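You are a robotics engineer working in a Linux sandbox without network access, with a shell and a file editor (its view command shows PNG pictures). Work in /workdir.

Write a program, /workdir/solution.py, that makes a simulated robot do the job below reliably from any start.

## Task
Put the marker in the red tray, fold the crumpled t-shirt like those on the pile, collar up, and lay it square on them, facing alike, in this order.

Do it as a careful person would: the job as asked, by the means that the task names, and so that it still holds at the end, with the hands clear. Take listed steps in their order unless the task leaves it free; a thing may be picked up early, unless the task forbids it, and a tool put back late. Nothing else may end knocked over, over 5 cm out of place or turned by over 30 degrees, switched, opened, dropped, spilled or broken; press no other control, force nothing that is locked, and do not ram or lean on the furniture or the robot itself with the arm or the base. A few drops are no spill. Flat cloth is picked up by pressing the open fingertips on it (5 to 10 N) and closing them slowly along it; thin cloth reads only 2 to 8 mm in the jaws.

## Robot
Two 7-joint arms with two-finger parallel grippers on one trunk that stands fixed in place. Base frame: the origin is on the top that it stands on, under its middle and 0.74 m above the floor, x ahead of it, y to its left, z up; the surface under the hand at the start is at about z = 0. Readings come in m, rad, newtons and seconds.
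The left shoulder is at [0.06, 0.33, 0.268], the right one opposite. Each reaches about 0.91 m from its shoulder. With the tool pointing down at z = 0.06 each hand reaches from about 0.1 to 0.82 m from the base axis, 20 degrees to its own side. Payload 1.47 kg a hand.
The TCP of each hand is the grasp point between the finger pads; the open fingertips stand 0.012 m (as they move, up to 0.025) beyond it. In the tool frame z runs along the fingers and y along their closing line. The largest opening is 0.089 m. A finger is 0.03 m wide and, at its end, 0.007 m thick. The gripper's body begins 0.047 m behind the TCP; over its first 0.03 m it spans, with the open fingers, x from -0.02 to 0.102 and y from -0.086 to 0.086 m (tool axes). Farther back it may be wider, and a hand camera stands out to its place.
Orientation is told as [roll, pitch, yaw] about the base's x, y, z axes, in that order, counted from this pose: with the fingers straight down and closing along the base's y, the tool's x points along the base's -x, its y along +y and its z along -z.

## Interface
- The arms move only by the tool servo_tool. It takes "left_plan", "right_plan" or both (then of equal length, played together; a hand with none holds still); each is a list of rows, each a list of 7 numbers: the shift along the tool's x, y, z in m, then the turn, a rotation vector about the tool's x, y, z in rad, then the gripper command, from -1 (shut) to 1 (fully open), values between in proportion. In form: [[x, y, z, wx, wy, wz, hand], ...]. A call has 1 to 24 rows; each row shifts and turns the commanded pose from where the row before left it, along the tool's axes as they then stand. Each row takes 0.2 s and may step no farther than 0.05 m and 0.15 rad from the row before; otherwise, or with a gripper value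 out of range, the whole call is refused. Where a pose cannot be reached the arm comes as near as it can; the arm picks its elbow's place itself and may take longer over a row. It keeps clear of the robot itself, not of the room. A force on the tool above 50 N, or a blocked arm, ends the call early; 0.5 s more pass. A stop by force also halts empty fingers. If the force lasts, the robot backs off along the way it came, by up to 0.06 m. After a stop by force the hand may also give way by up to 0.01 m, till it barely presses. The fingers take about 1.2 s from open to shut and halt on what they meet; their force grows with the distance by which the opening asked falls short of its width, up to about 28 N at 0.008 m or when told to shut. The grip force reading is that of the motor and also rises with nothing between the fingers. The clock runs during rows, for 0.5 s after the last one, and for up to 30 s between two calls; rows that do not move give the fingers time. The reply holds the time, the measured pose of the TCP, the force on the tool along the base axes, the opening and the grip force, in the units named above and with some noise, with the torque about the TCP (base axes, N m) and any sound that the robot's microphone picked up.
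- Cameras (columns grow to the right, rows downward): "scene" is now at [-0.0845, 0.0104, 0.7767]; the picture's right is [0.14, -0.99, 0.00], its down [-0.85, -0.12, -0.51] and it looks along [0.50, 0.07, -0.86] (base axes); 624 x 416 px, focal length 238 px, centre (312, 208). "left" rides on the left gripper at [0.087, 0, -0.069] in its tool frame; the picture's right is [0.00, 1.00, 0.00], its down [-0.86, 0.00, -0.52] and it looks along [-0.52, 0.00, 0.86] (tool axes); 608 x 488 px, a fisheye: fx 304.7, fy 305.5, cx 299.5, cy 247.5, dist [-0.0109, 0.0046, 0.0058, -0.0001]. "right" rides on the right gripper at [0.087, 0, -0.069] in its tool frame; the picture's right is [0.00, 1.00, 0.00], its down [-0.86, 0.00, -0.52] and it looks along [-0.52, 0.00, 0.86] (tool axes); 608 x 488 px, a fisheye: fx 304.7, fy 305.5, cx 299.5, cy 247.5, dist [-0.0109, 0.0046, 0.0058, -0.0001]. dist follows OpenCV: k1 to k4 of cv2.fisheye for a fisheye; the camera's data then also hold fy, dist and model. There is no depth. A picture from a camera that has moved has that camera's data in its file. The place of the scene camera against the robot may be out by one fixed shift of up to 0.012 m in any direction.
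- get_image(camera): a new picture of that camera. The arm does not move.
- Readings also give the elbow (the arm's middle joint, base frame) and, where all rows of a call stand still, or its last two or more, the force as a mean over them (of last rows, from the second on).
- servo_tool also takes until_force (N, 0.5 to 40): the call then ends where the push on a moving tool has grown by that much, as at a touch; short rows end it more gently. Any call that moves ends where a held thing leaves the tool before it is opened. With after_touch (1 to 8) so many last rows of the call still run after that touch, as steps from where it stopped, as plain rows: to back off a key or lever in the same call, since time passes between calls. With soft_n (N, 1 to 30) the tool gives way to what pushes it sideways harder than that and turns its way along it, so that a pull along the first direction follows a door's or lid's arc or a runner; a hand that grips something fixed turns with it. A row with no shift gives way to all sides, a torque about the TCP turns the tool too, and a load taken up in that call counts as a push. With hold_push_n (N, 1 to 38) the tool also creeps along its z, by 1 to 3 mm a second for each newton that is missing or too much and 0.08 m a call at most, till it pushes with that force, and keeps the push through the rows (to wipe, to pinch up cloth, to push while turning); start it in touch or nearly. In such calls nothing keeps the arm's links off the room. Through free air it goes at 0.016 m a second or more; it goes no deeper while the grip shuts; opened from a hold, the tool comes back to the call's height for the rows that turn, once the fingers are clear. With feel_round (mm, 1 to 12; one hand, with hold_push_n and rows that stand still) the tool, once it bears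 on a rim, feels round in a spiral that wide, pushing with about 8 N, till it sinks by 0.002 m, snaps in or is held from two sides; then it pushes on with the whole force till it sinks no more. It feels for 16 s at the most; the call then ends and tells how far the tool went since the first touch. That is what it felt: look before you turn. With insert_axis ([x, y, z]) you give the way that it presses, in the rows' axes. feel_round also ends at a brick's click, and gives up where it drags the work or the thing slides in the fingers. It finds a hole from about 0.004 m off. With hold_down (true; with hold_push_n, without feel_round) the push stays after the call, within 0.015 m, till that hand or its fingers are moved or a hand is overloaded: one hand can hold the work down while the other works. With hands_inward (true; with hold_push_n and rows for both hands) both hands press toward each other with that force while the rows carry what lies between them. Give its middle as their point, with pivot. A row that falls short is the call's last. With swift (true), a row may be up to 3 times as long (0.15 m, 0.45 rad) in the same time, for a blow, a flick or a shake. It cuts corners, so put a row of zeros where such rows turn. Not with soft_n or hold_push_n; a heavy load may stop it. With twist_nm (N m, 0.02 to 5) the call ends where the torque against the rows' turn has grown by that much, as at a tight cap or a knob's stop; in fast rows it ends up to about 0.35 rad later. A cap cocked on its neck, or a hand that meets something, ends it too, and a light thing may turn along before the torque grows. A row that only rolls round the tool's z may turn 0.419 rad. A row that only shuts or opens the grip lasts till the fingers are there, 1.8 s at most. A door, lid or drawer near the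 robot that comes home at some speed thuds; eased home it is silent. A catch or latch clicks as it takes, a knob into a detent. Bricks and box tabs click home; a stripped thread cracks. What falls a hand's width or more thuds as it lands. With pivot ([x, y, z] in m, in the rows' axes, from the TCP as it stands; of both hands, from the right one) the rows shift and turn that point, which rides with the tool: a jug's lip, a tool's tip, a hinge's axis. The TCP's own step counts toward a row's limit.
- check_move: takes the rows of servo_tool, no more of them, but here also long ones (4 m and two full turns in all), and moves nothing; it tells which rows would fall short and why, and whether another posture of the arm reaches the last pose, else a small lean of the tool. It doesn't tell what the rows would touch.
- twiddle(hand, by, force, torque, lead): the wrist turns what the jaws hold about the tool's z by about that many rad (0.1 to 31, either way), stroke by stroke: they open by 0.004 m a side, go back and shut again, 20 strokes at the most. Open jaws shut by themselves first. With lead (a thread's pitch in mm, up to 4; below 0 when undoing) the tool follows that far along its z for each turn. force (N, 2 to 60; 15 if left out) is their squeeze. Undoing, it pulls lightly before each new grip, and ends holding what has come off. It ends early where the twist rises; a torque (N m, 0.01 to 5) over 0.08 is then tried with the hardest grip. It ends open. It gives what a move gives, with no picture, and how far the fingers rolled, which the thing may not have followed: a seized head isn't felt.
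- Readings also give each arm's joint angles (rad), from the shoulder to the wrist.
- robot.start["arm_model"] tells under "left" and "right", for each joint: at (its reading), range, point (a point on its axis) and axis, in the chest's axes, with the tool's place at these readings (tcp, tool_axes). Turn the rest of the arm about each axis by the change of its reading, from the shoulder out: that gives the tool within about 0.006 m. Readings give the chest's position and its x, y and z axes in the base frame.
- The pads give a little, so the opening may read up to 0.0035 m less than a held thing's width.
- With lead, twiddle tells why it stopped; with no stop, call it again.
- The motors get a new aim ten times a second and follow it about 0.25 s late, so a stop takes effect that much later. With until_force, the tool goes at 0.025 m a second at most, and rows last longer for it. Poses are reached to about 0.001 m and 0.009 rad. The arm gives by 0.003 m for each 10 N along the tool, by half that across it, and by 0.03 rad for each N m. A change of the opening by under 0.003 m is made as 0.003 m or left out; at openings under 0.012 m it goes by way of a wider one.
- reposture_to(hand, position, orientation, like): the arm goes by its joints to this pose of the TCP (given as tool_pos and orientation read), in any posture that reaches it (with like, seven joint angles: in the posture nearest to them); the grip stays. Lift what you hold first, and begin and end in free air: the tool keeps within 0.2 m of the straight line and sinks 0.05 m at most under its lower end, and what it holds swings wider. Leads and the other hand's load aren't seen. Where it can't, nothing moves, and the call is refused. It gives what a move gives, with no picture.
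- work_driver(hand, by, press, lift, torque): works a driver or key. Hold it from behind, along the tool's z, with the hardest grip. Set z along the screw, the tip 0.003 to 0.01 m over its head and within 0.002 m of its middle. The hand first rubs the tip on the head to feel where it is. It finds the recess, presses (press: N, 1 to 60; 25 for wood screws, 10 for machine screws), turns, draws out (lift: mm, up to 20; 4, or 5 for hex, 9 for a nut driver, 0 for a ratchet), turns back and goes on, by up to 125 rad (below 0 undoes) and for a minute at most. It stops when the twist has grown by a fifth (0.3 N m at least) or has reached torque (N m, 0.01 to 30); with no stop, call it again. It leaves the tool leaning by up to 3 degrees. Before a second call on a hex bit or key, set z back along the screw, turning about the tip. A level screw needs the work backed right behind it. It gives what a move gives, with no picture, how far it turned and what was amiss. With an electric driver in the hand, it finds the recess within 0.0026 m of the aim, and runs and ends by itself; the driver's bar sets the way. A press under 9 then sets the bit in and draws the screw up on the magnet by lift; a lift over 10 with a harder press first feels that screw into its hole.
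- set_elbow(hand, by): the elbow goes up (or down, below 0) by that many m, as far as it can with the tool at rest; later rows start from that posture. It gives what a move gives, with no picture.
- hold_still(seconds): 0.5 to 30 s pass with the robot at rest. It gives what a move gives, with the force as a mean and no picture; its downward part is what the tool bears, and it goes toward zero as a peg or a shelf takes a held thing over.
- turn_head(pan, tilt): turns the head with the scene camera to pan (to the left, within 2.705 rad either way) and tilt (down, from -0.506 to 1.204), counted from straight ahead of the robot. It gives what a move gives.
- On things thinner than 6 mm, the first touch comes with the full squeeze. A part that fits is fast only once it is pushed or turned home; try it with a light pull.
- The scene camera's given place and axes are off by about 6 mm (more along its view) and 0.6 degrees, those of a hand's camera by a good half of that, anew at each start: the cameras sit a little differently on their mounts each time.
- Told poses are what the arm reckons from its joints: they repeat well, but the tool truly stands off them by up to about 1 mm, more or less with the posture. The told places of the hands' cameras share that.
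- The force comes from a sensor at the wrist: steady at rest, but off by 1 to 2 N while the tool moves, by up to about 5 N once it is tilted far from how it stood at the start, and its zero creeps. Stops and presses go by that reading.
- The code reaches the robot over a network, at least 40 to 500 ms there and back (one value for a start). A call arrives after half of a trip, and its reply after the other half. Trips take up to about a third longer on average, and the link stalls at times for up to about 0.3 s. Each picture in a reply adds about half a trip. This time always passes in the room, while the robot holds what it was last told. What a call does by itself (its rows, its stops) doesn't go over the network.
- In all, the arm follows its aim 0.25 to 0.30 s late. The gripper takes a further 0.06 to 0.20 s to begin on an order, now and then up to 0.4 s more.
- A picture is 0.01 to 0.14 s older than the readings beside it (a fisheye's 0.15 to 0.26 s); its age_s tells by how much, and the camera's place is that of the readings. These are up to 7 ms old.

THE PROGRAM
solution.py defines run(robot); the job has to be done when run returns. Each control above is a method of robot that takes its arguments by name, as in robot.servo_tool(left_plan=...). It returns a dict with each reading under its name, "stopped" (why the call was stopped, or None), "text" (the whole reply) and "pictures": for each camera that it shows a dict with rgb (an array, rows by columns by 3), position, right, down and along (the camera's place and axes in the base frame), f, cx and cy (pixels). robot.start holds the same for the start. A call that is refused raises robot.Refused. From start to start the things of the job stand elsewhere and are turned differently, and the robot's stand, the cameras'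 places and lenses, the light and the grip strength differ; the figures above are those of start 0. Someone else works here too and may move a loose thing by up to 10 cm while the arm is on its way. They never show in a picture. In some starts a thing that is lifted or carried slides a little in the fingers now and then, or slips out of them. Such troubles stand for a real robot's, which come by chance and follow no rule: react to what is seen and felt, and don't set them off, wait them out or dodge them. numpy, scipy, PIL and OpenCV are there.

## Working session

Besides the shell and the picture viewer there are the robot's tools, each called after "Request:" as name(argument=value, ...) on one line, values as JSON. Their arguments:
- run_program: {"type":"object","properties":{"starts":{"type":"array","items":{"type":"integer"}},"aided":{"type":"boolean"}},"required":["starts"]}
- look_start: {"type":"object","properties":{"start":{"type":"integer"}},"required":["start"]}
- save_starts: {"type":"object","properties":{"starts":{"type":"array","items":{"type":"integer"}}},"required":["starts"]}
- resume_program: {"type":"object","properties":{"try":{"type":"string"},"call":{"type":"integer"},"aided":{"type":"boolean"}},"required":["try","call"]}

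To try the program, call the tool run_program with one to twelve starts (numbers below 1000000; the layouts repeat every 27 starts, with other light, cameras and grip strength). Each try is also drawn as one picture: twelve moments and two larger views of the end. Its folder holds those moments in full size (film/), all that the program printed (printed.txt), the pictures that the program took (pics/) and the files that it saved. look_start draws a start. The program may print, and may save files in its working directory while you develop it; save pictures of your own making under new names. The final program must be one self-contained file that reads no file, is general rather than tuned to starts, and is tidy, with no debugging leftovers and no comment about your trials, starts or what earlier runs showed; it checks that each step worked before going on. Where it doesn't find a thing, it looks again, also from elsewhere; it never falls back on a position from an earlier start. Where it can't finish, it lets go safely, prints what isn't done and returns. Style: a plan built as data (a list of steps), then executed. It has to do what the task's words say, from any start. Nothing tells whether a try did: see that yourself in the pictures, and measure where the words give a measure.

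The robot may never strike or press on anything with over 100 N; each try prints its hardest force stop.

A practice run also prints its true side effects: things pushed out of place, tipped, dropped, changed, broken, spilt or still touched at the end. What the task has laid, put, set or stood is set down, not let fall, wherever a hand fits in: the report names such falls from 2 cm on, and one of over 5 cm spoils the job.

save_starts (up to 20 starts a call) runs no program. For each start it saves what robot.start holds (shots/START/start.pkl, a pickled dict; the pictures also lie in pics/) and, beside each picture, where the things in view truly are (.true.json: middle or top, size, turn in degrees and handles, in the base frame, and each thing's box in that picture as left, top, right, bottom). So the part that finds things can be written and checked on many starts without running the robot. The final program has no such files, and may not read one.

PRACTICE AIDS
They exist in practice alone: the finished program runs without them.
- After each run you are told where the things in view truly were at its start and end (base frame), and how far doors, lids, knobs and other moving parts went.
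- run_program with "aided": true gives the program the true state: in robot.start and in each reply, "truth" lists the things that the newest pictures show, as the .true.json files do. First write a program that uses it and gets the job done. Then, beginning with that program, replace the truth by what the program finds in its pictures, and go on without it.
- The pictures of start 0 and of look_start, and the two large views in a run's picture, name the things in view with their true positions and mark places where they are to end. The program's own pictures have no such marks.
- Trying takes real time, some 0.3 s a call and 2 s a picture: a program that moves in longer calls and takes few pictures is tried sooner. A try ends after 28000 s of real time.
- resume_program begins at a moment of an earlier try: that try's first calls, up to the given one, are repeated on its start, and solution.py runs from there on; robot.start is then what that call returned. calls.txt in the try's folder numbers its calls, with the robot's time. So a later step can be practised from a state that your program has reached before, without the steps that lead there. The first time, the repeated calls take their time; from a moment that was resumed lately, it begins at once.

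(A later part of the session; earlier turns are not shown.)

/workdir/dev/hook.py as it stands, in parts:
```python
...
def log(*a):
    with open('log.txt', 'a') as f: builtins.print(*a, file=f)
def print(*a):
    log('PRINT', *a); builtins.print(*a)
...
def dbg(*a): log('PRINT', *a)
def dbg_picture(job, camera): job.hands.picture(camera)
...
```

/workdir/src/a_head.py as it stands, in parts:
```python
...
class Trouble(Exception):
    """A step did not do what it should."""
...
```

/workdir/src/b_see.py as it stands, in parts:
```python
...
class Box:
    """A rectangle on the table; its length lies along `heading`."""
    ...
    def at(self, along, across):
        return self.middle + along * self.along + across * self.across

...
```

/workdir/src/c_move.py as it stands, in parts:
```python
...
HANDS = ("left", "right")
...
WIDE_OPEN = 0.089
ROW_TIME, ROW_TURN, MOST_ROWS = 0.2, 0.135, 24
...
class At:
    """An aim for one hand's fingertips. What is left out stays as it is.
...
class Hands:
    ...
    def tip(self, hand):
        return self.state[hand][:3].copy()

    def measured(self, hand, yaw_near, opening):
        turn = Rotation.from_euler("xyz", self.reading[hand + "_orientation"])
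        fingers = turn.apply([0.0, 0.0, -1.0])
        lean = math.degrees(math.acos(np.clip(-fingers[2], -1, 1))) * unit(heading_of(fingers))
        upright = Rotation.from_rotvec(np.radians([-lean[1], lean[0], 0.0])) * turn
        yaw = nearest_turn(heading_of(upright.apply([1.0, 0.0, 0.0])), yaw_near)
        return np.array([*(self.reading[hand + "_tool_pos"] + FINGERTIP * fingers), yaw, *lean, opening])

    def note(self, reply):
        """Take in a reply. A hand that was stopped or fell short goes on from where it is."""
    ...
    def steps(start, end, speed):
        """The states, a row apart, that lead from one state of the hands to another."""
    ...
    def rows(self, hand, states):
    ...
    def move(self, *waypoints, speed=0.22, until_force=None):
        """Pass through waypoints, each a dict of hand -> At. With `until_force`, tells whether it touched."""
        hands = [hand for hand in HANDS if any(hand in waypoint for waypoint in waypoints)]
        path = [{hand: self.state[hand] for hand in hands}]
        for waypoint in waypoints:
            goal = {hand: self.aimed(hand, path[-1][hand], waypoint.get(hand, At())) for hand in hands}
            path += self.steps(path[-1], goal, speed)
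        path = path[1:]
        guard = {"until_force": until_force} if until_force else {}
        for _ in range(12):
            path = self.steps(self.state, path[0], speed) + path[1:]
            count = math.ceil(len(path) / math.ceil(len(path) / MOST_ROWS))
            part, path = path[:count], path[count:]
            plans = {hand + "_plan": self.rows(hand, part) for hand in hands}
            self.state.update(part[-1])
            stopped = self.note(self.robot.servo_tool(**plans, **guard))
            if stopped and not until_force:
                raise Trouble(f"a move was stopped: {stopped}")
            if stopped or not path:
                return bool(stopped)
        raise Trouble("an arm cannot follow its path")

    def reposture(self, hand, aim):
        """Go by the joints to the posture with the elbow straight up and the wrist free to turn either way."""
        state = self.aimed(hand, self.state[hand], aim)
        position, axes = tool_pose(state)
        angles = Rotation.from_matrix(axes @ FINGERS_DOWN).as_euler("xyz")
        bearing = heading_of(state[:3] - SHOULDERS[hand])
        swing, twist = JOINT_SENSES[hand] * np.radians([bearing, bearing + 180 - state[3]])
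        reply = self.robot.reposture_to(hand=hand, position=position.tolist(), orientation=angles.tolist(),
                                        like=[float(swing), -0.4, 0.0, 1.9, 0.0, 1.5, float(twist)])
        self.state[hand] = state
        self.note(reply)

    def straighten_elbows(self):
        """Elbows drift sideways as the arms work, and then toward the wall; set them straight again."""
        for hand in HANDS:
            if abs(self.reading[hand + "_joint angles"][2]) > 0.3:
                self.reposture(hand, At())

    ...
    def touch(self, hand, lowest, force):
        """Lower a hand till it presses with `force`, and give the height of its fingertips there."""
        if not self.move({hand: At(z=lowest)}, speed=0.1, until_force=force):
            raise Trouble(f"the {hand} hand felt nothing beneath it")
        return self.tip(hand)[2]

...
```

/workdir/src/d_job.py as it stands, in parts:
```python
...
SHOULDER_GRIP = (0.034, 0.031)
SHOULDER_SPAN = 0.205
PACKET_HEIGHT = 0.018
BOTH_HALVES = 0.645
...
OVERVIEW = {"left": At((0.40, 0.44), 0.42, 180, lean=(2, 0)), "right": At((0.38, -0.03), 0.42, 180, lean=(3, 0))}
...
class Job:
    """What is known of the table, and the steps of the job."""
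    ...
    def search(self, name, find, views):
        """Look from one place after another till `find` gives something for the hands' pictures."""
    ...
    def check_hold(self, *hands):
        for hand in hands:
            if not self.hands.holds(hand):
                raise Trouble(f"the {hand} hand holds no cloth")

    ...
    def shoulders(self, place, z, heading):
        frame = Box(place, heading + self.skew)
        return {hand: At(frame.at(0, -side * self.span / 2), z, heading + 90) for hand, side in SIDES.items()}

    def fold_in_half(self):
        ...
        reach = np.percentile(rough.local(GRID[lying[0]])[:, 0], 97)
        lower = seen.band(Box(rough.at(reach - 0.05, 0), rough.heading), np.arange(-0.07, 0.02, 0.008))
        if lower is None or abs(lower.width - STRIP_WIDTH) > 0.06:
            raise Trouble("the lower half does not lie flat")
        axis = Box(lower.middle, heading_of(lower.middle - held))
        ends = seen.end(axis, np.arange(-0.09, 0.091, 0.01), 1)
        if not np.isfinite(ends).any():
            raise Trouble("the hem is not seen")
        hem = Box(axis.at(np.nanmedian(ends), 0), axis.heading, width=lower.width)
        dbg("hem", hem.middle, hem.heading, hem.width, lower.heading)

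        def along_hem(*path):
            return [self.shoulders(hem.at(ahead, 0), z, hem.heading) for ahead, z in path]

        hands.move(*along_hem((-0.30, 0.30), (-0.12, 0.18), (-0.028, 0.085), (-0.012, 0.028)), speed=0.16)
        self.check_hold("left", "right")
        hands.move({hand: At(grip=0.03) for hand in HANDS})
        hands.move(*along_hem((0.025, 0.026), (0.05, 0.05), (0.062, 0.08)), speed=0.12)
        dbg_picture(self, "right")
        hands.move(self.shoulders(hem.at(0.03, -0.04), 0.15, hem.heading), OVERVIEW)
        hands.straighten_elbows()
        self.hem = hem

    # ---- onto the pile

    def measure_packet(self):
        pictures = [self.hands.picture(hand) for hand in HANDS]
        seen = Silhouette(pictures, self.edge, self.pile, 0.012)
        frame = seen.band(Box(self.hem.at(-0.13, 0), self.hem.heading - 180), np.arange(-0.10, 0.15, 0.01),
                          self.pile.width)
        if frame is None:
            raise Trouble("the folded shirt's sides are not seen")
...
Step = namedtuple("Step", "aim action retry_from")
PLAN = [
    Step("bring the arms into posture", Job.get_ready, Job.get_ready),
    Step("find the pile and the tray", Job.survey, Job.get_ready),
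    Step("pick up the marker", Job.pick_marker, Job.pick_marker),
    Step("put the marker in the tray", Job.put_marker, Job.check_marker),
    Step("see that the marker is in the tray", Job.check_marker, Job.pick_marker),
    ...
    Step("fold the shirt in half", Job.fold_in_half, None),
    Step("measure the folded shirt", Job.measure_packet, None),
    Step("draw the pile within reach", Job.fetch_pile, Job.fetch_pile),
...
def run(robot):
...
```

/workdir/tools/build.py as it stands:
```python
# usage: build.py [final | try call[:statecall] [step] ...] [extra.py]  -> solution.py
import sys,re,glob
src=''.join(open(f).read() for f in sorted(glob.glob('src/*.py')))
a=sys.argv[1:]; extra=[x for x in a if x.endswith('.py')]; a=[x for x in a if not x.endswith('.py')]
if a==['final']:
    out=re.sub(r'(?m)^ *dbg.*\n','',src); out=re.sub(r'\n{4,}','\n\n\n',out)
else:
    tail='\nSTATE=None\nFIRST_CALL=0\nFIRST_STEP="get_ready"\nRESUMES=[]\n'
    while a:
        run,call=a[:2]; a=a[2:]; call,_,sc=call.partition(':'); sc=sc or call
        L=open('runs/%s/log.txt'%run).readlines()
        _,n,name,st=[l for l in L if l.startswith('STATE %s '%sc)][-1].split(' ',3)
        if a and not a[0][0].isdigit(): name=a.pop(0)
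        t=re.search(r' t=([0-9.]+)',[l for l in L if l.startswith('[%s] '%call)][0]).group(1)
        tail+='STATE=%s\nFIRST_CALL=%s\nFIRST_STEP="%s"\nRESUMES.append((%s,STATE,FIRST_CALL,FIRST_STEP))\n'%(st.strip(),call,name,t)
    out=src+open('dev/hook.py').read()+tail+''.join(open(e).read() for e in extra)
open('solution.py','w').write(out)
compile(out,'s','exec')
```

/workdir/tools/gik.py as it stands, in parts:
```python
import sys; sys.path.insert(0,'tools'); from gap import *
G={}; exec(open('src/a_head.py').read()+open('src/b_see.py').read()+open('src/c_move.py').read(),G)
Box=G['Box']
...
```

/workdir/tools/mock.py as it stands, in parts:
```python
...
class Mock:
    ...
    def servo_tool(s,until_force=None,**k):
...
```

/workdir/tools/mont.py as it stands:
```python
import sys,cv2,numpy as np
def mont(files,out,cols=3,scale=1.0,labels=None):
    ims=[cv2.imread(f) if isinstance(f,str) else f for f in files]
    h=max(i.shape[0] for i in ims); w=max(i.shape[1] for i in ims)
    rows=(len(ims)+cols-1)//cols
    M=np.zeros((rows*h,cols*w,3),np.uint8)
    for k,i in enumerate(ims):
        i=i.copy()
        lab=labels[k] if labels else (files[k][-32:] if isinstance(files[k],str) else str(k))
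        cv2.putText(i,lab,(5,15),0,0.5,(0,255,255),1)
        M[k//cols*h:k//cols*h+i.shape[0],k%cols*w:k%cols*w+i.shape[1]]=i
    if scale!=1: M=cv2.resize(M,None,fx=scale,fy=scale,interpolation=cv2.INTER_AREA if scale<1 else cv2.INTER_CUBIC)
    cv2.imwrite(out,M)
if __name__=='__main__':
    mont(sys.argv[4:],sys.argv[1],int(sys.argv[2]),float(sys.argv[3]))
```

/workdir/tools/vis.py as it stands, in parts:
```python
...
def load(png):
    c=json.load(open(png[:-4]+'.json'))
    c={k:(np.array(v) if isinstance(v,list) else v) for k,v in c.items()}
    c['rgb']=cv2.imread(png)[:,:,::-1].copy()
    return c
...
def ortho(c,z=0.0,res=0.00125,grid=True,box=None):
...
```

```bash
cd /workdir; cp src/d_job.py dev/d_job_v10.txt; python3 - <<'EOF'
import re
p='src/d_job.py'; s=open(p).read()
old=s[s.index('        hem = Box(axis.at(np.nanmedian(ends), 0)'):s.index('    # ---- onto the pile')]
new='''        self.hem = Box(axis.at(np.nanmedian(ends), 0), axis.heading, width=lower.width)
        dbg("hem", self.hem.middle, self.hem.heading, self.hem.width, lower.heading)
        hands.move(*self.along_hem((-0.30, 0.30), (-0.12, 0.18), (-0.028, 0.085), (-0.012, 0.028)), speed=0.16)
        self.check_hold("left", "right")
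        hands.move({hand: At(grip=0.03) for hand in HANDS})

    def along_hem(self, *path):
        """Waypoints for both hands, given by how far they are beyond the hem, and how high."""
        return [self.shoulders(self.hem.at(ahead, 0), z, self.hem.heading) for ahead, z in path]

    def brush_collar(self):
        """The collar may be left turned back; a stroke that just skims the shoulders turns it out."""
        hands = self.hands
        hands.move(*self.along_hem((0.025, 0.026), (0.045, 0.05), (0.045, 0.075)), speed=0.12)
        dbg_picture(self, "right")
        dbg_picture(self, "left")
        self.span = BRUSH_SPAN
        hands.move(*self.along_hem((-0.10, 0.075), (-0.10, 0.04)))
        hands.move(*self.along_hem((-0.095, 0.021), (-0.01, 0.018), (0.045, 0.012), (0.05, 0.06)), speed=0.09)
        dbg_picture(self, "right")
        dbg_picture(self, "left")
        hands.move(*self.along_hem((0.0, 0.12)), OVERVIEW)
        hands.straighten_elbows()

'''
s=s.replace(old,new)
s=s.replace('SHOULDER_SPAN = 0.205\n','SHOULDER_SPAN, BRUSH_SPAN = 0.205, 0.19\n')
s=s.replace('''    Step("measure the folded shirt"''','''    Step("brush its collar out", Job.brush_collar, None),
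    Step("measure the folded shirt"''')
open(p,'w').write(s)
p='src/c_move.py'; s=open(p).read()
old=s[s.index('        for _ in range(12):\n'):s.index('    def reposture')]
new='''        blocks = 0
        for _ in range(12):
            path = self.steps(self.state, path[0], speed) + path[1:]
            count = math.ceil(len(path) / math.ceil(len(path) / MOST_ROWS))
            part, path = path[:count], path[count:]
            plans = {hand + "_plan": self.rows(hand, part) for hand in hands}
            self.state.update(part[-1])
            stopped = self.note(self.robot.servo_tool(**plans, **guard))
            if stopped and "near the other arm" in stopped and blocks < 2:
                # An arm that swings its elbow out of the other's way may lag; it goes on from where it is.
                misses = [sum(np.linalg.norm(state[hand] - self.state[hand]) for hand in hands) for state in part]
                path, blocks = part[np.argmin(misses):] + path, blocks + 1
            elif stopped and not until_force:
                raise Trouble(f"a move was stopped: {stopped}")
            elif stopped or not path:
                return bool(stopped)
        raise Trouble("an arm cannot follow its path")

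'''
new=new.replace('state[hand] - self.state[hand])','(state[hand] - self.state[hand])[:3])').replace('''misses = [sum(np.linalg.norm((state[hand] - self.state[hand])[:3]) for hand in hands) for state in part]''','''misses = [sum(np.linalg.norm(state[hand][:3] - self.tip(hand)) for hand in hands) for state in part]''')
s=s.replace(old,new); open(p,'w').write(s)
EOF
cat dev/upto.py; cat > dev/x298.py <<'EOF'

_restore=dbg_restore
def dbg_restore(job, steps):
    i=_restore(job, steps)
    if steps is PLAN:
        job.hem=Box((0.3392,0.193),96.991,width=0.2616)
        job.hands.state={h:job.hands.measured(h,180.0,0.03) for h in HANDS}
    return i
EOF
python3 tools/build.py 041_start298 89:84 brush_collar dev/upto.py dev/x298.py; sed -n 86,92p runs/041_start298/calls.txt; grep -n "Could not\|blocked" runs/0[0-3]*/log.txt | grep -o "blocked ([^)]*)" | sort | uniq -c
```

```text
TIDY_UP=[]
PLAN=PLAN[:[s.action.__name__ for s in PLAN].index("fetch_pile")]
86 173.1 s get_image
87 173.3 s get_image
88 178.0 s servo_tool
89 179.6 s servo_tool
90 181.4 s servo_tool
91 181.5 s get_image
92 184.5 s servo_tool
      2 blocked (arm near the other arm)
      6 blocked (forearm on something outside)
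```

Request:
resume_program(try="041_start298", call=89)

```text
start 298: the program ran to its end; ended at 192 s after 10 calls; force stops 0; side effects: none; picture: runs/042_start298/film.png
truly, at the start (base frame, m): marker middle [0.523, 0.511, 0.01], turned 96.0 degrees; red tray top [0.331, -0.269, 0.004], turned 100.0 degrees; blue work t-shirt middle [0.352, 0.154, 0.02], its own corners (two of the hem, then the upper outer ends) [[0.428, -0.099, 0.01], [0.367, 0.095, 0.001], [0.333, 0.195, 0.02], [0.362, -0.111, 0.006]], the middle of its top edge [0.324, 0.108, 0.002], 25% lying open; folded blue t-shirt middle [0.277, 0.589, 0.029], turned 91.0 degrees; folded blue t-shirt middle [0.271, 0.583, 0.01], turned 89.0 degrees; red tray middle [0.331, -0.269, 0.013], turned 100.0 degrees
truly, at the end (base frame, m): marker middle [0.328, -0.281, 0.014], turned -171.0 degrees; red tray top [0.331, -0.283, 0.004], turned 100.0 degrees; blue work t-shirt middle [0.335, 0.178, 0.015], its own corners (two of the hem, then the upper outer ends) [[0.268, 0.309, 0.006], [0.361, 0.31, 0.007], [0.414, 0.222, 0.019], [0.266, 0.235, 0.025]], the middle of its top edge [0.338, 0.346, 0.021], 26% lying open
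Done: the marker is in the tray, and the shirt lies folded on the pile.
```

```bash
cd /workdir; grep -v ^STATE runs/042_start298/log.txt | cut -c1-150 | sed -E 's/ q \[.*//'; cat > tools/br.py <<'EOF'
# br.py run... : collar before/after the brush, and the packet
import sys,re,glob; sys.path.insert(0,'tools')
from vis import *
def br(i): return np.clip(255*(i/255.)**0.6,0,255).astype(np.uint8)
ims=[];lab=[]
for r in sys.argv[1:]:
    R='runs/'+r; t=open(R+'/log.txt').read(); n=int(re.findall(r'STATE (\d+) brush_collar',t)[0])
    fs=lambda cam:sorted(x for x in glob.glob(R+'/c*_%s.png'%cam) if int(re.search(r'/c(\d+)_',x).group(1))>n)
    a=[br(cv2.imread(f)[0:400,170:570]) for f in fs('right')[:-1][:2]]+[br(ortho(load(fs('right')[2]),0.018,res=0.0012,box=[0.12,0.6,-0.14,0.42]))]
    ims.append(np.hstack([x[:400] for x in a])); lab.append(r)
mont(ims,'v/m1.png',1,1,labels=lab)
EOF
python3 tools/br.py 042_start298
```

```text
[90] servo_tool rows=6 t=181.4 real=15 
      l [0.4362, 0.2478, 0.1004] [0.0, 0.0, -173.0] F [0.2, 0.1, 0.1] w 0.0304
      r [0.2316, 0.2275, 0.0999] [0.0, 0.0, -173.0] F [0.3, 0.0, -0.3] w 0.0296
[91] pic c091_right 0.234
[92] pic c092_left 0.222
[93] servo_tool rows=5 t=184.2 real=37 
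      l [0.4471, 0.1045, 0.0655] [-0.0, 0.0, -173.0] F [0.1, 0.1, 0.0] w 0.0304
      r [0.2567, 0.0838, 0.0648] [0.0, 0.0, -173.0] F [0.5, 0.0, -0.2] w 0.0296
[94] servo_tool rows=14 t=187.6 real=70 
      l [0.4284, 0.2533, 0.0854] [0.0, 0.0, -173.0] F [0.2, 0.5, -0.1] w 0.0304
      r [0.2378, 0.233, 0.0846] [0.0, 0.0, -173.0] F [0.3, 0.0, -0.3] w 0.0296
[95] pic c095_right 0.209
[96] pic c096_left 0.243
[97] servo_tool rows=11 t=191.5 real=81 
      l [0.4008, 0.4406, 0.4449] [-0.0, 2.0, -180.0] F [0.3, 0.2, 0.0] w 0.0304
      r [0.378, -0.0302, 0.4442] [-0.0, 3.0, 180.0] F [0.4, 0.1, 0.0] w 0.0296
[98] pic c098_left 0.243
[99] pic c099_right 0.215
PRINT ends [0.252 0.257 0.26  0.261 0.262 0.261 0.26  0.259 0.262 0.263 0.264 0.265 0.27  0.275 0.282 0.287 0.29  0.291 0.293 0.296 0.298 0.303 0.287]
PRINT packet [0.3232 0.1897] -84.32096420612157 0.3334 0.2925839160839161
PRINT print [0.3331 0.1506] -90.45513775359905 0.16659728173425664 [-0.039  -0.0102]
PRINT Done: the marker is in the tray, and the shirt lies folded on the pile.
```

View /workdir/v/m1.png

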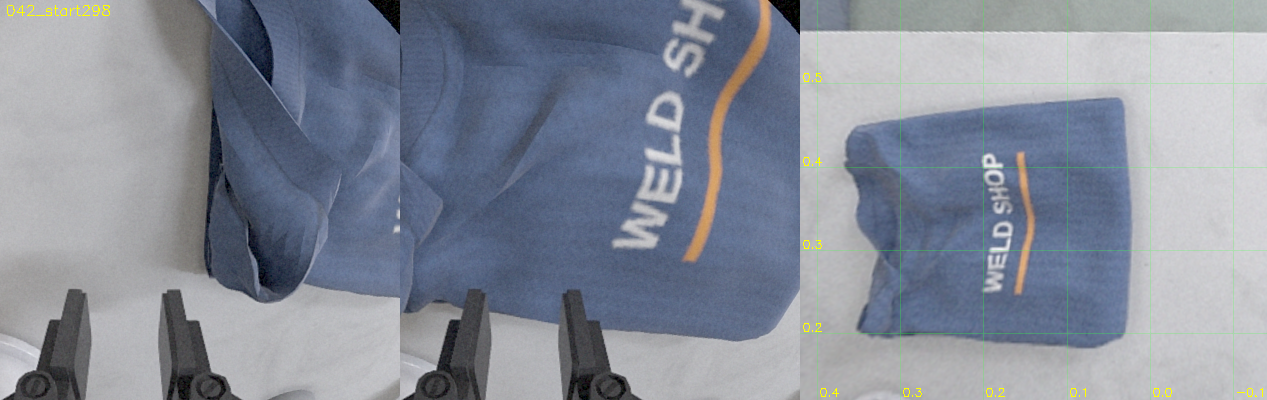

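```bash
cd /workdir; python3 - <<'EOF'
p='src/d_job.py'; s=open(p).read()
old=s[s.index('    def brush_collar'):s.index('    # ---- onto the pile')]
new='''    def brush_collar(self):
        """The collar may be left turned back. One hand holds the shirt down, and the other strokes the shoulders."""
        hands, hem = self.hands, self.hem
        hands.move(*self.along_hem((0.025, 0.026), (0.045, 0.05), (0.045, 0.075)), speed=0.12)
        dbg_picture(self, "right")
        hands.move({"right": At(hem.at(-0.10, 0.08), 0.09), "left": At(hem.at(0.03, -0.11), 0.09)},
                   {"right": At(hem.at(-0.26, 0), 0.07, hem.heading, WIDE_OPEN),
                    "left": At(hem.at(-0.08, -BRUSH_OFFSET), 0.07, grip=0.0)}, {"right": At(z=0.028)})
        hands.touch("right", 0.0, 8.0)
        for side in (-1, 1):
            def stroke(*path):
                return [{"left": At(hem.at(ahead, side * BRUSH_OFFSET), z)} for ahead, z in path]

            hands.move(*stroke((-0.105, 0.07), (-0.105, 0.04)))
            hands.move(*stroke((-0.10, 0.019), (-0.04, 0.017)), speed=0.12)
            dbg_picture(self, "left")
            hands.move(*stroke((-0.01, 0.016), (0.045, 0.010), (0.05, 0.07)), speed=0.12)
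        dbg_picture(self, "right")
        hands.move({"right": At(z=0.08)}, OVERVIEW)
        hands.straighten_elbows()

'''
s=s.replace(old,new)
s=s.replace('SHOULDER_SPAN, BRUSH_SPAN = 0.205, 0.19\n','SHOULDER_SPAN = 0.205\nBRUSH_OFFSET = 0.09\n')
open(p,'w').write(s)
EOF
python3 tools/build.py 041_start298 89:84 brush_collar dev/upto.py dev/x298.py
```

```text
(no output)
```

Request:
resume_program(try="041_start298", call=89)

```text
start 298: the program ran to its end; ended at 191 s after 6 calls; force stops 0; side effects: none; picture: runs/043_start298/film.png
truly, at the start (base frame, m): marker middle [0.523, 0.511, 0.01], turned 96.0 degrees; red tray top [0.331, -0.269, 0.004], turned 100.0 degrees; blue work t-shirt middle [0.352, 0.154, 0.02], its own corners (two of the hem, then the upper outer ends) [[0.428, -0.099, 0.01], [0.367, 0.095, 0.001], [0.333, 0.195, 0.02], [0.362, -0.111, 0.006]], the middle of its top edge [0.324, 0.108, 0.002], 25% lying open; folded blue t-shirt middle [0.277, 0.589, 0.029], turned 91.0 degrees; folded blue t-shirt middle [0.271, 0.583, 0.01], turned 89.0 degrees; red tray middle [0.331, -0.269, 0.013], turned 100.0 degrees
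truly, at the end (base frame, m): marker middle [0.328, -0.281, 0.014], turned -171.0 degrees; red tray top [0.331, -0.283, 0.004], turned 100.0 degrees; blue work t-shirt middle [0.354, 0.051, 0.015], its own corners (two of the hem, then the upper outer ends) [[0.281, 0.181, 0.007], [0.373, 0.186, 0.007], [0.432, 0.099, 0.025], [0.281, 0.102, 0.029]], the middle of its top edge [0.353, 0.205, 0.033], 26% lying open; red tray middle [0.331, -0.283, 0.013], turned 100.0 degrees
Could not brush its collar out: the right hand felt nothing beneath it.
Not done: brush its collar out; measure the folded shirt.
```

```bash
cd /workdir; grep -v ^STATE runs/043_start298/log.txt | cut -c1-170; cat > tools/br.py <<'EOF'
# br.py run... : collar before/during the brush, and the packet
import sys,re,glob; sys.path.insert(0,'tools')
from vis import *
def br(i): return np.clip(255*(i/255.)**0.6,0,255).astype(np.uint8)
ims=[];lab=[]
for r in sys.argv[1:]:
    R='runs/'+r; t=open(R+'/log.txt').read(); n=int(re.findall(r'STATE (\d+) brush_collar',t)[0]); m=int(re.findall(r'STATE (\d+) measure_packet',t)[0])
    fs=lambda cam,a,b:sorted(x for x in glob.glob(R+'/c*_%s.png'%cam) if a<int(re.search(r'/c(\d+)_',x).group(1))<=b)
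    a=[br(cv2.imread(f)[0:400,170:470]) for f in fs('right',n,m)[:1]+fs('left',n,m)[:2]]+[br(ortho(load(fs('right',m,999)[0]),0.018,res=0.0011,box=[0.14,0.58,-0.18,0.32]))]
    ims.append(np.hstack([x[:400] for x in a])); lab.append(r)
mont(ims,'v/m1.png',1,1,labels=lab)
EOF
python3 tools/br.py 043_start298
```

```text
[90] servo_tool rows=6 t=181.4 real=9 
      l [0.4363, 0.2482, 0.1002] [0.0, 0.0, -173.0] F [0.4, 0.3, -0.1] w 0.0304 q [-0.36, -0.08, 0.58, 2.53, 0.07, 0.68, 0.28] E 0.089
      r [0.2318, 0.2275, 0.0999] [0.0, 0.0, -173.0] F [0.3, 0.0, -0.4] w 0.0296 q [1.14, 0.52, 0.15, 1.72, -0.1, 0.91, 1.21] E 0.1318
[91] pic c091_right 0.224
[92] servo_tool rows=17 t=185.8 real=19 
      l [0.4386, 0.1244, 0.094] [-0.0, -0.0, -173.0] F [0.2, 0.3, 0.1] w 0.0 q [-0.2, 0.11, 0.69, 2.36, -0.11, 0.7, 0.7] E 0.1389
      r [0.3705, -0.0654, 0.0516] [-0.0, -0.0, 97.0] F [0.6, -0.1, -0.1] w 0.0885 q [0.78, 0.13, -0.08, 2.48, 0.02, 0.54, 2.14] E 0.1259
[93] servo_tool rows=2 t=187.5 real=27 
      r [0.3712, -0.065, 0.024] [-0.0, -0.0, 97.0] F [0.6, 0.0, 0.8] w 0.0889 q [0.78, 0.21, -0.07, 2.48, 0.04, 0.45, 2.12] E 0.1419
PRINT Could not brush its collar out: the right hand felt nothing beneath it.
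[94] servo_tool rows=1 t=188.9 real=36 
      l [0.4385, 0.1245, 0.0939] [-0.0, -0.0, -173.0] F [0.4, 0.2, 0.0] w 0.0399 q [-0.2, 0.11, 0.69, 2.36, -0.11, 0.7, 0.7] E 0.138
      r [0.3712, -0.0651, 0.0241] [-0.0, -0.0, 97.0] F [0.6, -0.1, 0.7] w 0.0889 q [0.78, 0.21, -0.07, 2.48, 0.04, 0.45, 2.12] E 0.1419
[95] servo_tool rows=6 t=190.8 real=44 
      l [0.4375, 0.1246, 0.2741] [0.0, -0.0, -173.0] F [0.5, 0.5, -0.2] w 0.0399 q [-0.29, -0.21, 0.73, 2.07, 0.15, 1.24, 0.49] E 0.047
      r [0.3708, -0.0655, 0.274] [-0.0, -0.0, 97.0] F [0.4, 0.5, -0.4] w 0.0885 q [0.82, -0.24, -0.11, 2.16, -0.02, 1.22, 2.17] E 0.0518
PRINT Not done: brush its collar out; measure the folded shirt.Traceback (most recent call last):
  File "/workdir/tools/br.py", line 7, in <module>
    R='runs/'+r; t=open(R+'/log.txt').read(); n=int(re.findall(r'STATE (\d+) brush_collar',t)[0]); m=int(re.findall(r'STATE (\d+) measure_packet',t)[0])
                                                                                                         ~~~~~~~~~~~~~~~~~~~~~~~~~~~~~~~~~~~~~~~~~~~^^^
IndexError: list index out of range
```

View /workdir/v/m1.png

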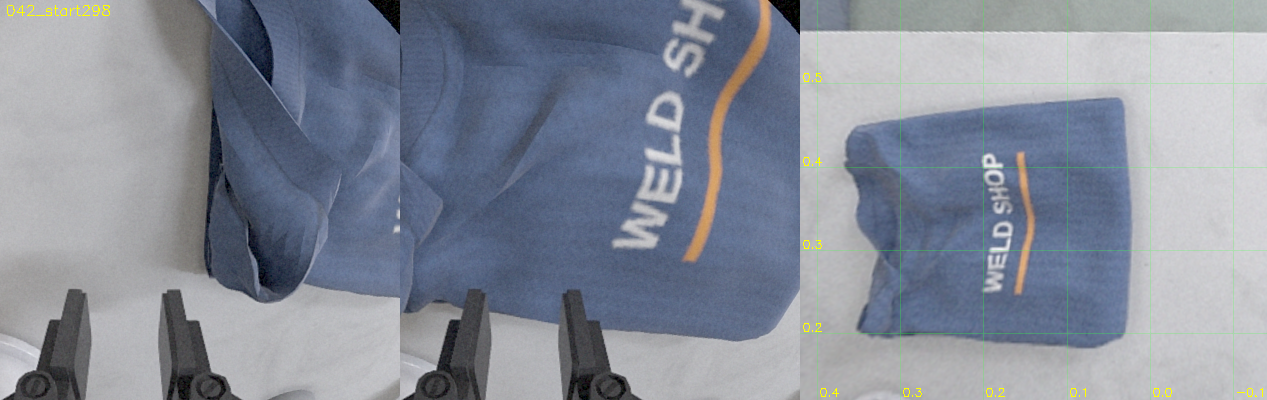

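```bash
cd /workdir; sed -i 's/hands.touch("right", 0.0, 8.0)/hands.touch("right", -0.018, 8.0)/; s/grip=0.0)}, {"right": At(z=0.028)})/grip=0.0)}, {"right": At(z=0.015)})/' src/d_job.py; python3 tools/build.py 041_start298 89:84 brush_collar dev/upto.py dev/x298.py
```

```text
(no output)
```

Request:
resume_program(try="041_start298", call=89)

```text
start 298: the program ran to its end; ended at 197 s after 11 calls; force stops 1, the hardest at 50 N; side effects: none; picture: runs/044_start298/film.png
truly, at the start (base frame, m): marker middle [0.523, 0.511, 0.01], turned 96.0 degrees; red tray top [0.331, -0.269, 0.004], turned 100.0 degrees; blue work t-shirt middle [0.352, 0.154, 0.02], its own corners (two of the hem, then the upper outer ends) [[0.428, -0.099, 0.01], [0.367, 0.095, 0.001], [0.333, 0.195, 0.02], [0.362, -0.111, 0.006]], the middle of its top edge [0.324, 0.108, 0.002], 25% lying open; folded blue t-shirt middle [0.277, 0.589, 0.029], turned 91.0 degrees; folded blue t-shirt middle [0.271, 0.583, 0.01], turned 89.0 degrees; red tray middle [0.331, -0.269, 0.013], turned 100.0 degrees
truly, at the end (base frame, m): marker middle [0.328, -0.281, 0.014], turned -171.0 degrees; red tray top [0.331, -0.283, 0.004], turned 100.0 degrees; blue work t-shirt middle [0.351, 0.075, 0.015], its own corners (two of the hem, then the upper outer ends) [[0.27, 0.198, 0.007], [0.36, 0.214, 0.007], [0.424, 0.137, 0.019], [0.278, 0.117, 0.029]], the middle of its top edge [0.326, 0.247, 0.014], 26% lying open; red tray middle [0.331, -0.283, 0.013], turned 100.0 degrees
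Could not brush its collar out: a move was stopped: stopped in row 3 (left hand): the force on the tool passed its limit at 50 N (the readings are from after the stop); the commanded pose is now the measured one.
Not done: brush its collar out; measure the folded shirt.
```

```bash
cd /workdir; grep -v ^STATE runs/044_start298/log.txt | cut -c1-170; python3 tools/br.py 044_start298
```

```text
[90] servo_tool rows=6 t=181.4 real=13 
      l [0.4363, 0.2482, 0.1002] [0.0, 0.0, -173.0] F [0.4, 0.3, -0.1] w 0.0304 q [-0.36, -0.08, 0.58, 2.53, 0.07, 0.68, 0.28] E 0.089
      r [0.2318, 0.2275, 0.0999] [0.0, 0.0, -173.0] F [0.3, 0.0, -0.4] w 0.0296 q [1.14, 0.52, 0.15, 1.72, -0.1, 0.91, 1.21] E 0.1318
[91] pic c091_right 0.224
[92] servo_tool rows=18 t=185.8 real=30 
      l [0.4385, 0.1244, 0.094] [-0.0, -0.0, -173.0] F [0.3, 0.4, 0.0] w 0.0 q [-0.2, 0.11, 0.69, 2.36, -0.11, 0.7, 0.7] E 0.1379
      r [0.3715, -0.0651, 0.0392] [-0.0, -0.0, 97.0] F [0.3, 0.0, 0.1] w 0.0885 q [0.78, 0.16, -0.07, 2.48, 0.03, 0.5, 2.13] E 0.1329
[93] servo_tool rows=2 t=187.7 real=49 stopped in row 2 (right hand): the force on the tool changed by as much as was asked; the commanded pose now lies on the row's line
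      r [0.3722, -0.0646, 0.0198] [-0.0, -0.0, 97.0] F [-0.1, -0.2, 3.5] w 0.0893 q [0.78, 0.22, -0.07, 2.48, 0.04, 0.44, 2.12] E 0.145
[94] servo_tool rows=2 t=188.9 real=61 
      l [0.4412, 0.0995, 0.0646] [-0.0, 0.0, -173.0] F [0.3, 0.3, 0.3] w 0.0 q [-0.12, 0.25, 0.66, 2.32, -0.26, 0.64, 0.85] E 0.1749
[95] servo_tool rows=4 t=190.3 real=75 
      l [0.4334, 0.1637, 0.0421] [0.0, 0.0, -173.0] F [0.2, -1.7, 0.5] w 0.0 q [-0.22, 0.19, 0.62, 2.47, -0.22, 0.52, 0.7] E 0.162
[96] pic c096_left 0.224
[97] servo_tool rows=8 t=192.7 real=110 
      l [0.4229, 0.242, 0.0938] [1.0, 0.0, -173.0] F [1.9, -26.4, -5.0] w 0.0 q [-0.35, -0.11, 0.59, 2.58, 0.13, 0.65, 0.25] E 0.0799
   SHORT right [ 0.3723 -0.0645 -0.0052 97.1158  0.1919  0.3127  0.089 ] [  0.3721  -0.0458   0.0016 100.877    1.294    1.7658   0.089 ] clock: 192.7 | left_tool_pos: [0
[98] servo_tool rows=7 t=193.9 real=128 stopped in row 3 (left hand): the force on the tool passed its limit at 50 N (the readings are from after the stop); the commanded
      l [0.3942, 0.1953, 0.0932] [2.0, 3.0, -173.0] F [0.2, 0.2, 0.3] w 0.0 q [-0.26, -0.2, 0.67, 2.67, 0.24, 0.58, 0.32] E 0.0511
PRINT Could not brush its collar out: a move was stopped: stopped in row 3 (left hand): the force on the tool passed its limit at 50 N (the readings are from after the st
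[99] servo_tool rows=1 t=195.3 real=142 
      l [0.3939, 0.1949, 0.0931] [2.0, 3.0, -173.0] F [0.2, 0.4, 0.2] w 0.0399 q [-0.26, -0.2, 0.67, 2.67, 0.24, 0.58, 0.32] E 0.0501
      r [0.3705, -0.0571, 0.022] [-1.0, -1.0, 99.0] F [0.4, -0.1, 0.7] w 0.0889 q [0.78, 0.22, -0.05, 2.48, 0.04, 0.43, 2.09] E 0.1439
[100] servo_tool rows=6 t=197.3 real=152 
      l [0.3958, 0.1952, 0.2751] [0.0, 0.0, -174.0] F [0.3, -0.3, 0.1] w 0.0399 q [-0.22, -0.46, 0.5, 2.29, 0.23, 1.27, 0.28] E -0.022
      r [0.3691, -0.0564, 0.2761] [-1.0, 0.0, 99.0] F [0.5, 0.1, -0.1] w 0.0885 q [0.75, -0.22, -0.02, 2.14, -0.01, 1.22, 2.14] E 0.0509
PRINT Not done: brush its collar out; measure the folded shirt.Traceback (most recent call last):
  File "/workdir/tools/br.py", line 7, in <module>
    R='runs/'+r; t=open(R+'/log.txt').read(); n=int(re.findall(r'STATE (\d+) brush_collar',t)[0]); m=int(re.findall(r'STATE (\d+) measure_packet',t)[0])
                                                                                                         ~~~~~~~~~~~~~~~~~~~~~~~~~~~~~~~~~~~~~~~~~~~^^^
IndexError: list index out of range
```

View /workdir/v/m1.png

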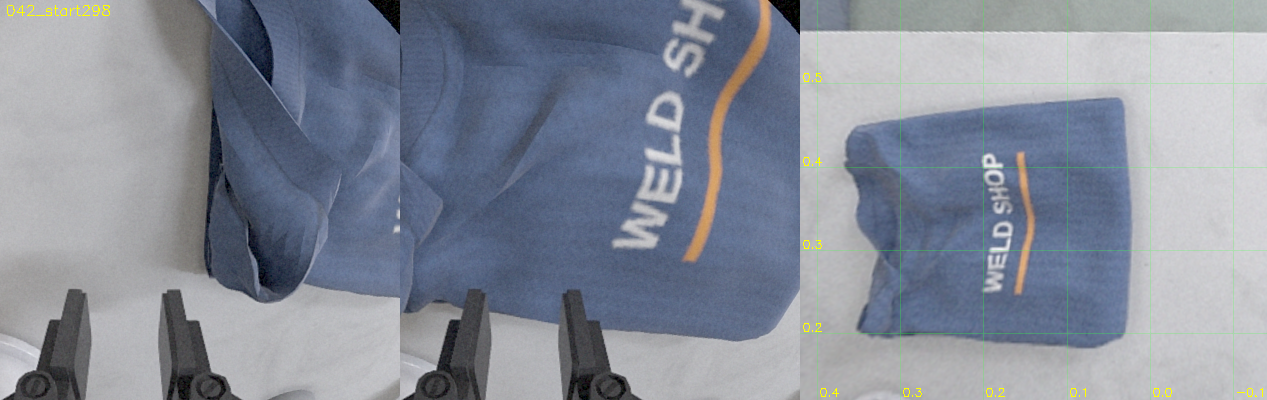

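```bash
cd /workdir; ls runs/044_start298/film runs/044_start298/*.png; python3 - <<'EOF'
import sys,glob; sys.path.insert(0,'tools')
from vis import *
def br(i): return np.clip(255*(i/255.)**0.6,0,255).astype(np.uint8)
R='runs/044_start298/'
fs=sorted(glob.glob(R+'film/*.png'))
print(cv2.imread(fs[0]).shape)
ims=[br(cv2.imread(R+'c096_left.png'))]+[br(cv2.imread(f)) for f in fs[-5:]]
ims=[cv2.resize(i,(520,400)) for i in ims]
mont(ims,'v/m1.png',3,1,labels=['96']+[f[-12:] for f in fs[-5:]])
EOF
```

```text
runs/044_start298/c091_right.png
runs/044_start298/c096_left.png
runs/044_start298/film.png

runs/044_start298/film:
00_178s.png
01_178s.png
02_178s.png
03_188s.png
04_188s.png
05_188s.png
06_188s.png
07_188s.png
08_188s.png
09_197s.png
10_197s.png
11_197s.png
(400, 640, 3)
```

View /workdir/v/m1.png

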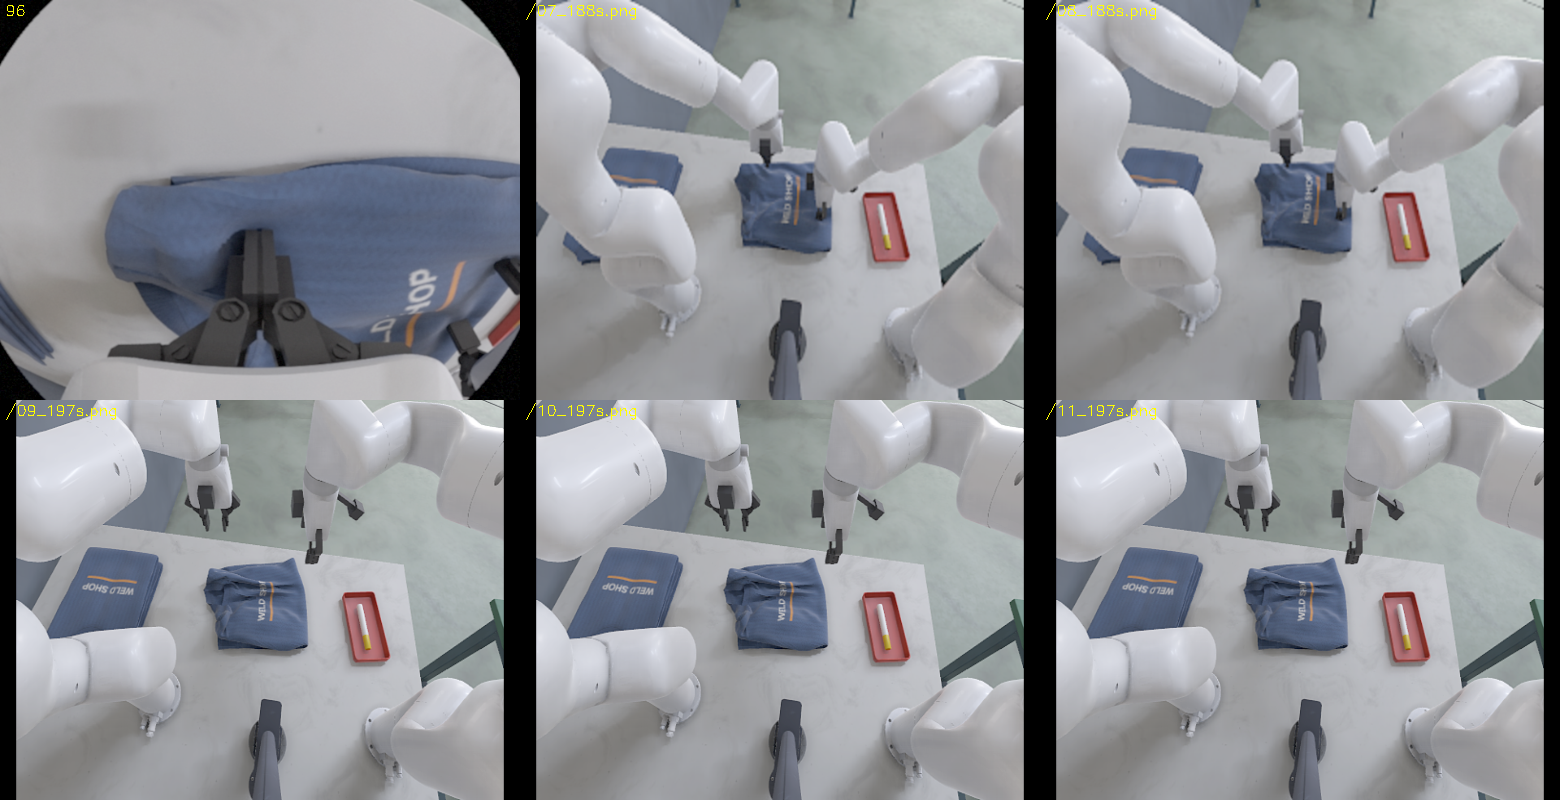

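```bash
cd /workdir; python3 - <<'EOF'
p='src/d_job.py'; s=open(p).read()
old=s[s.index('    def brush_collar'):s.index('    # ---- onto the pile')]
new='''    def brush_collar(self):
        """The collar may be left turned back; a stroke that just skims the shoulders turns it out."""
        hands = self.hands
        hands.move(*self.along_hem((0.025, 0.026), (0.045, 0.05), (0.045, 0.075)), speed=0.12)
        dbg_picture(self, "right")
        self.span = 2 * BRUSH_OFFSET
        hands.move({hand: At(grip=0.015) for hand in HANDS}, *self.along_hem((-0.04, 0.07), (-0.04, 0.045)))
        dbg_picture(self, "right")
        hands.move(*self.along_hem((-0.036, 0.024), (0.0, 0.022)), speed=0.09)
        dbg_picture(self, "right")
        hands.move(*self.along_hem((0.045, 0.018), (0.05, 0.06)), speed=0.09)
        dbg_picture(self, "right")
        hands.move(*self.along_hem((0.0, 0.12)), OVERVIEW)
        hands.straighten_elbows()

'''
s=s.replace(old,new)
open(p,'w').write(s)
EOF
sed -i "s/for f in fs('right',n,m)\[:1\]+fs('left',n,m)\[:2\]\]/for f in fs('right',n,m)]/; s/\[0:400,170:470\]/[0:400,220:480]/" tools/br.py; python3 tools/build.py 041_start298 89:84 brush_collar dev/upto.py dev/x298.py; rm v/m1.png
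```

```text
(no output)
```

Request:
resume_program(try="041_start298", call=89)

```text
start 298: the program ran to its end; ended at 191 s after 11 calls; force stops 0; side effects: none; picture: runs/045_start298/film.png
truly, at the start (base frame, m): marker middle [0.523, 0.511, 0.01], turned 96.0 degrees; red tray top [0.331, -0.269, 0.004], turned 100.0 degrees; blue work t-shirt middle [0.352, 0.154, 0.02], its own corners (two of the hem, then the upper outer ends) [[0.428, -0.099, 0.01], [0.367, 0.095, 0.001], [0.333, 0.195, 0.02], [0.362, -0.111, 0.006]], the middle of its top edge [0.324, 0.108, 0.002], 25% lying open; folded blue t-shirt middle [0.277, 0.589, 0.029], turned 91.0 degrees; folded blue t-shirt middle [0.271, 0.583, 0.01], turned 89.0 degrees; red tray middle [0.331, -0.269, 0.013], turned 100.0 degrees
truly, at the end (base frame, m): marker middle [0.328, -0.281, 0.014], turned -171.0 degrees; red tray top [0.331, -0.283, 0.004], turned 100.0 degrees; blue work t-shirt middle [0.344, 0.118, 0.015], its own corners (two of the hem, then the upper outer ends) [[0.273, 0.249, 0.007], [0.366, 0.251, 0.007], [0.423, 0.165, 0.025], [0.272, 0.171, 0.028]], the middle of its top edge [0.344, 0.276, 0.029], 26% lying open
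Done: the marker is in the tray, and the shirt lies folded on the pile.
```

```bash
cd /workdir; grep -v ^STATE runs/045_start298/log.txt | cut -c1-100 | grep -v pic; python3 tools/br.py 045_start298
```

```text
[90] servo_tool rows=6 t=181.4 real=14 
      l [0.4362, 0.2478, 0.1004] [0.0, 0.0, -173.0] F [0.2, 0.1, 0.1] w 0.0304 q [-0.36, -0.08, 0.58
      r [0.2316, 0.2275, 0.0999] [0.0, 0.0, -173.0] F [0.3, 0.0, -0.3] w 0.0296 q [1.14, 0.52, 0.15,
[92] servo_tool rows=4 t=183.5 real=26 
      l [0.4338, 0.1621, 0.07] [0.0, 0.0, -173.0] F [0.6, 0.2, 0.3] w 0.0156 q [-0.25, 0.1, 0.66, 2.
      r [0.2543, 0.1444, 0.0695] [0.0, 0.0, -173.0] F [0.3, -0.1, 0.0] w 0.0156 q [1.05, 0.36, 0.14,
[94] servo_tool rows=5 t=185.3 real=42 
      l [0.4286, 0.2027, 0.0467] [0.0, 0.0, -173.0] F [0.4, -0.1, 0.2] w 0.0156 q [-0.38, 0.12, 0.69
      r [0.2497, 0.1836, 0.0471] [0.0, 0.0, -173.0] F [0.6, -0.7, 1.5] w 0.0156 q [1.09, 0.51, 0.14,
[96] servo_tool rows=6 t=187.3 real=59 
      l [0.4232, 0.2516, 0.0846] [0.0, 0.0, -173.0] F [0.1, 0.4, 0.0] w 0.0156 q [-0.44, -0.09, 0.66
      r [0.2429, 0.2334, 0.0848] [0.0, 0.0, -173.0] F [0.5, 0.1, -0.4] w 0.0156 q [1.14, 0.57, 0.14,
[98] servo_tool rows=11 t=191.1 real=66 
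      l [0.4008, 0.4401, 0.4452] [-0.0, 2.0, 180.0] F [0.2, 0.2, 0.1] w 0.0156 q [-0.5, -0.36, 0.14,
      r [0.3784, -0.0302, 0.4439] [0.0, 3.0, -180.0] F [0.5, 0.2, 0.1] w 0.0156 q [0.8, -0.1, -0.02,
PRINT ends [0.192 0.198 0.201 0.201 0.2   0.197 0.197 0.198 0.203 0.205 0.205 0.208 0.21  0.217 0.22
PRINT packet [0.3372 0.136 ] -86.44263036245053 0.3416 0.2926
PRINT print [0.3435 0.0871] -87.47205956792243 0.16870097695087566 [-0.0491 -0.0041]
PRINT Done: the marker is in the tray, and the shirt lies folded on the pile.
```

View /workdir/v/m1.png

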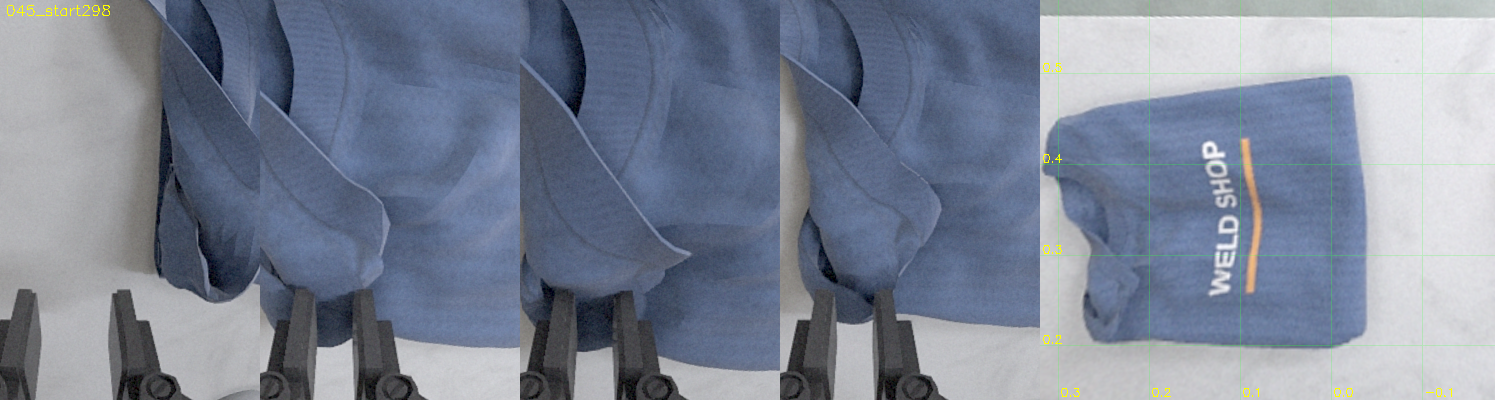

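```bash
cd /workdir; python3 - <<'EOF'
p='src/d_job.py'; s=open(p).read()
old=s[s.index('        hands.move({hand: At(grip=0.015)'):s.index('        hands.move(*self.along_hem((0.0, 0.12))')]
new='''        hands.move({hand: At(grip=0.015) for hand in HANDS}, *self.along_hem((-0.10, 0.07), (-0.10, 0.034)))
        dbg_picture(self, "right")
        hands.move(*self.along_hem((-0.03, 0.032)), speed=0.09)
        dbg_picture(self, "right")
        hands.move(*self.along_hem((0.01, 0.03), (0.05, 0.024), (0.055, 0.06)), speed=0.09)
        dbg_picture(self, "right")
'''
s=s.replace(old,new)
open(p,'w').write(s)
EOF
python3 tools/build.py 041_start298 89:84 brush_collar dev/upto.py dev/x298.py; rm v/m1.png
```

```text
(no output)
```

Request:
resume_program(try="041_start298", call=89)

```text
start 298: the program ran to its end; ended at 193 s after 11 calls; force stops 0; side effects: none; picture: runs/046_start298/film.png
truly, at the start (base frame, m): marker middle [0.523, 0.511, 0.01], turned 96.0 degrees; red tray top [0.331, -0.269, 0.004], turned 100.0 degrees; blue work t-shirt middle [0.352, 0.154, 0.02], its own corners (two of the hem, then the upper outer ends) [[0.428, -0.099, 0.01], [0.367, 0.095, 0.001], [0.333, 0.195, 0.02], [0.362, -0.111, 0.006]], the middle of its top edge [0.324, 0.108, 0.002], 25% lying open; folded blue t-shirt middle [0.277, 0.589, 0.029], turned 91.0 degrees; folded blue t-shirt middle [0.271, 0.583, 0.01], turned 89.0 degrees; red tray middle [0.331, -0.269, 0.013], turned 100.0 degrees
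truly, at the end (base frame, m): marker middle [0.328, -0.281, 0.014], turned -171.0 degrees; red tray top [0.331, -0.283, 0.004], turned 100.0 degrees; blue work t-shirt middle [0.341, 0.079, 0.015], its own corners (two of the hem, then the upper outer ends) [[0.282, 0.211, 0.006], [0.376, 0.206, 0.007], [0.425, 0.115, 0.023], [0.274, 0.137, 0.027]], the middle of its top edge [0.351, 0.254, 0.002], 28% lying open
Done: the marker is in the tray, and the shirt lies folded on the pile.
```

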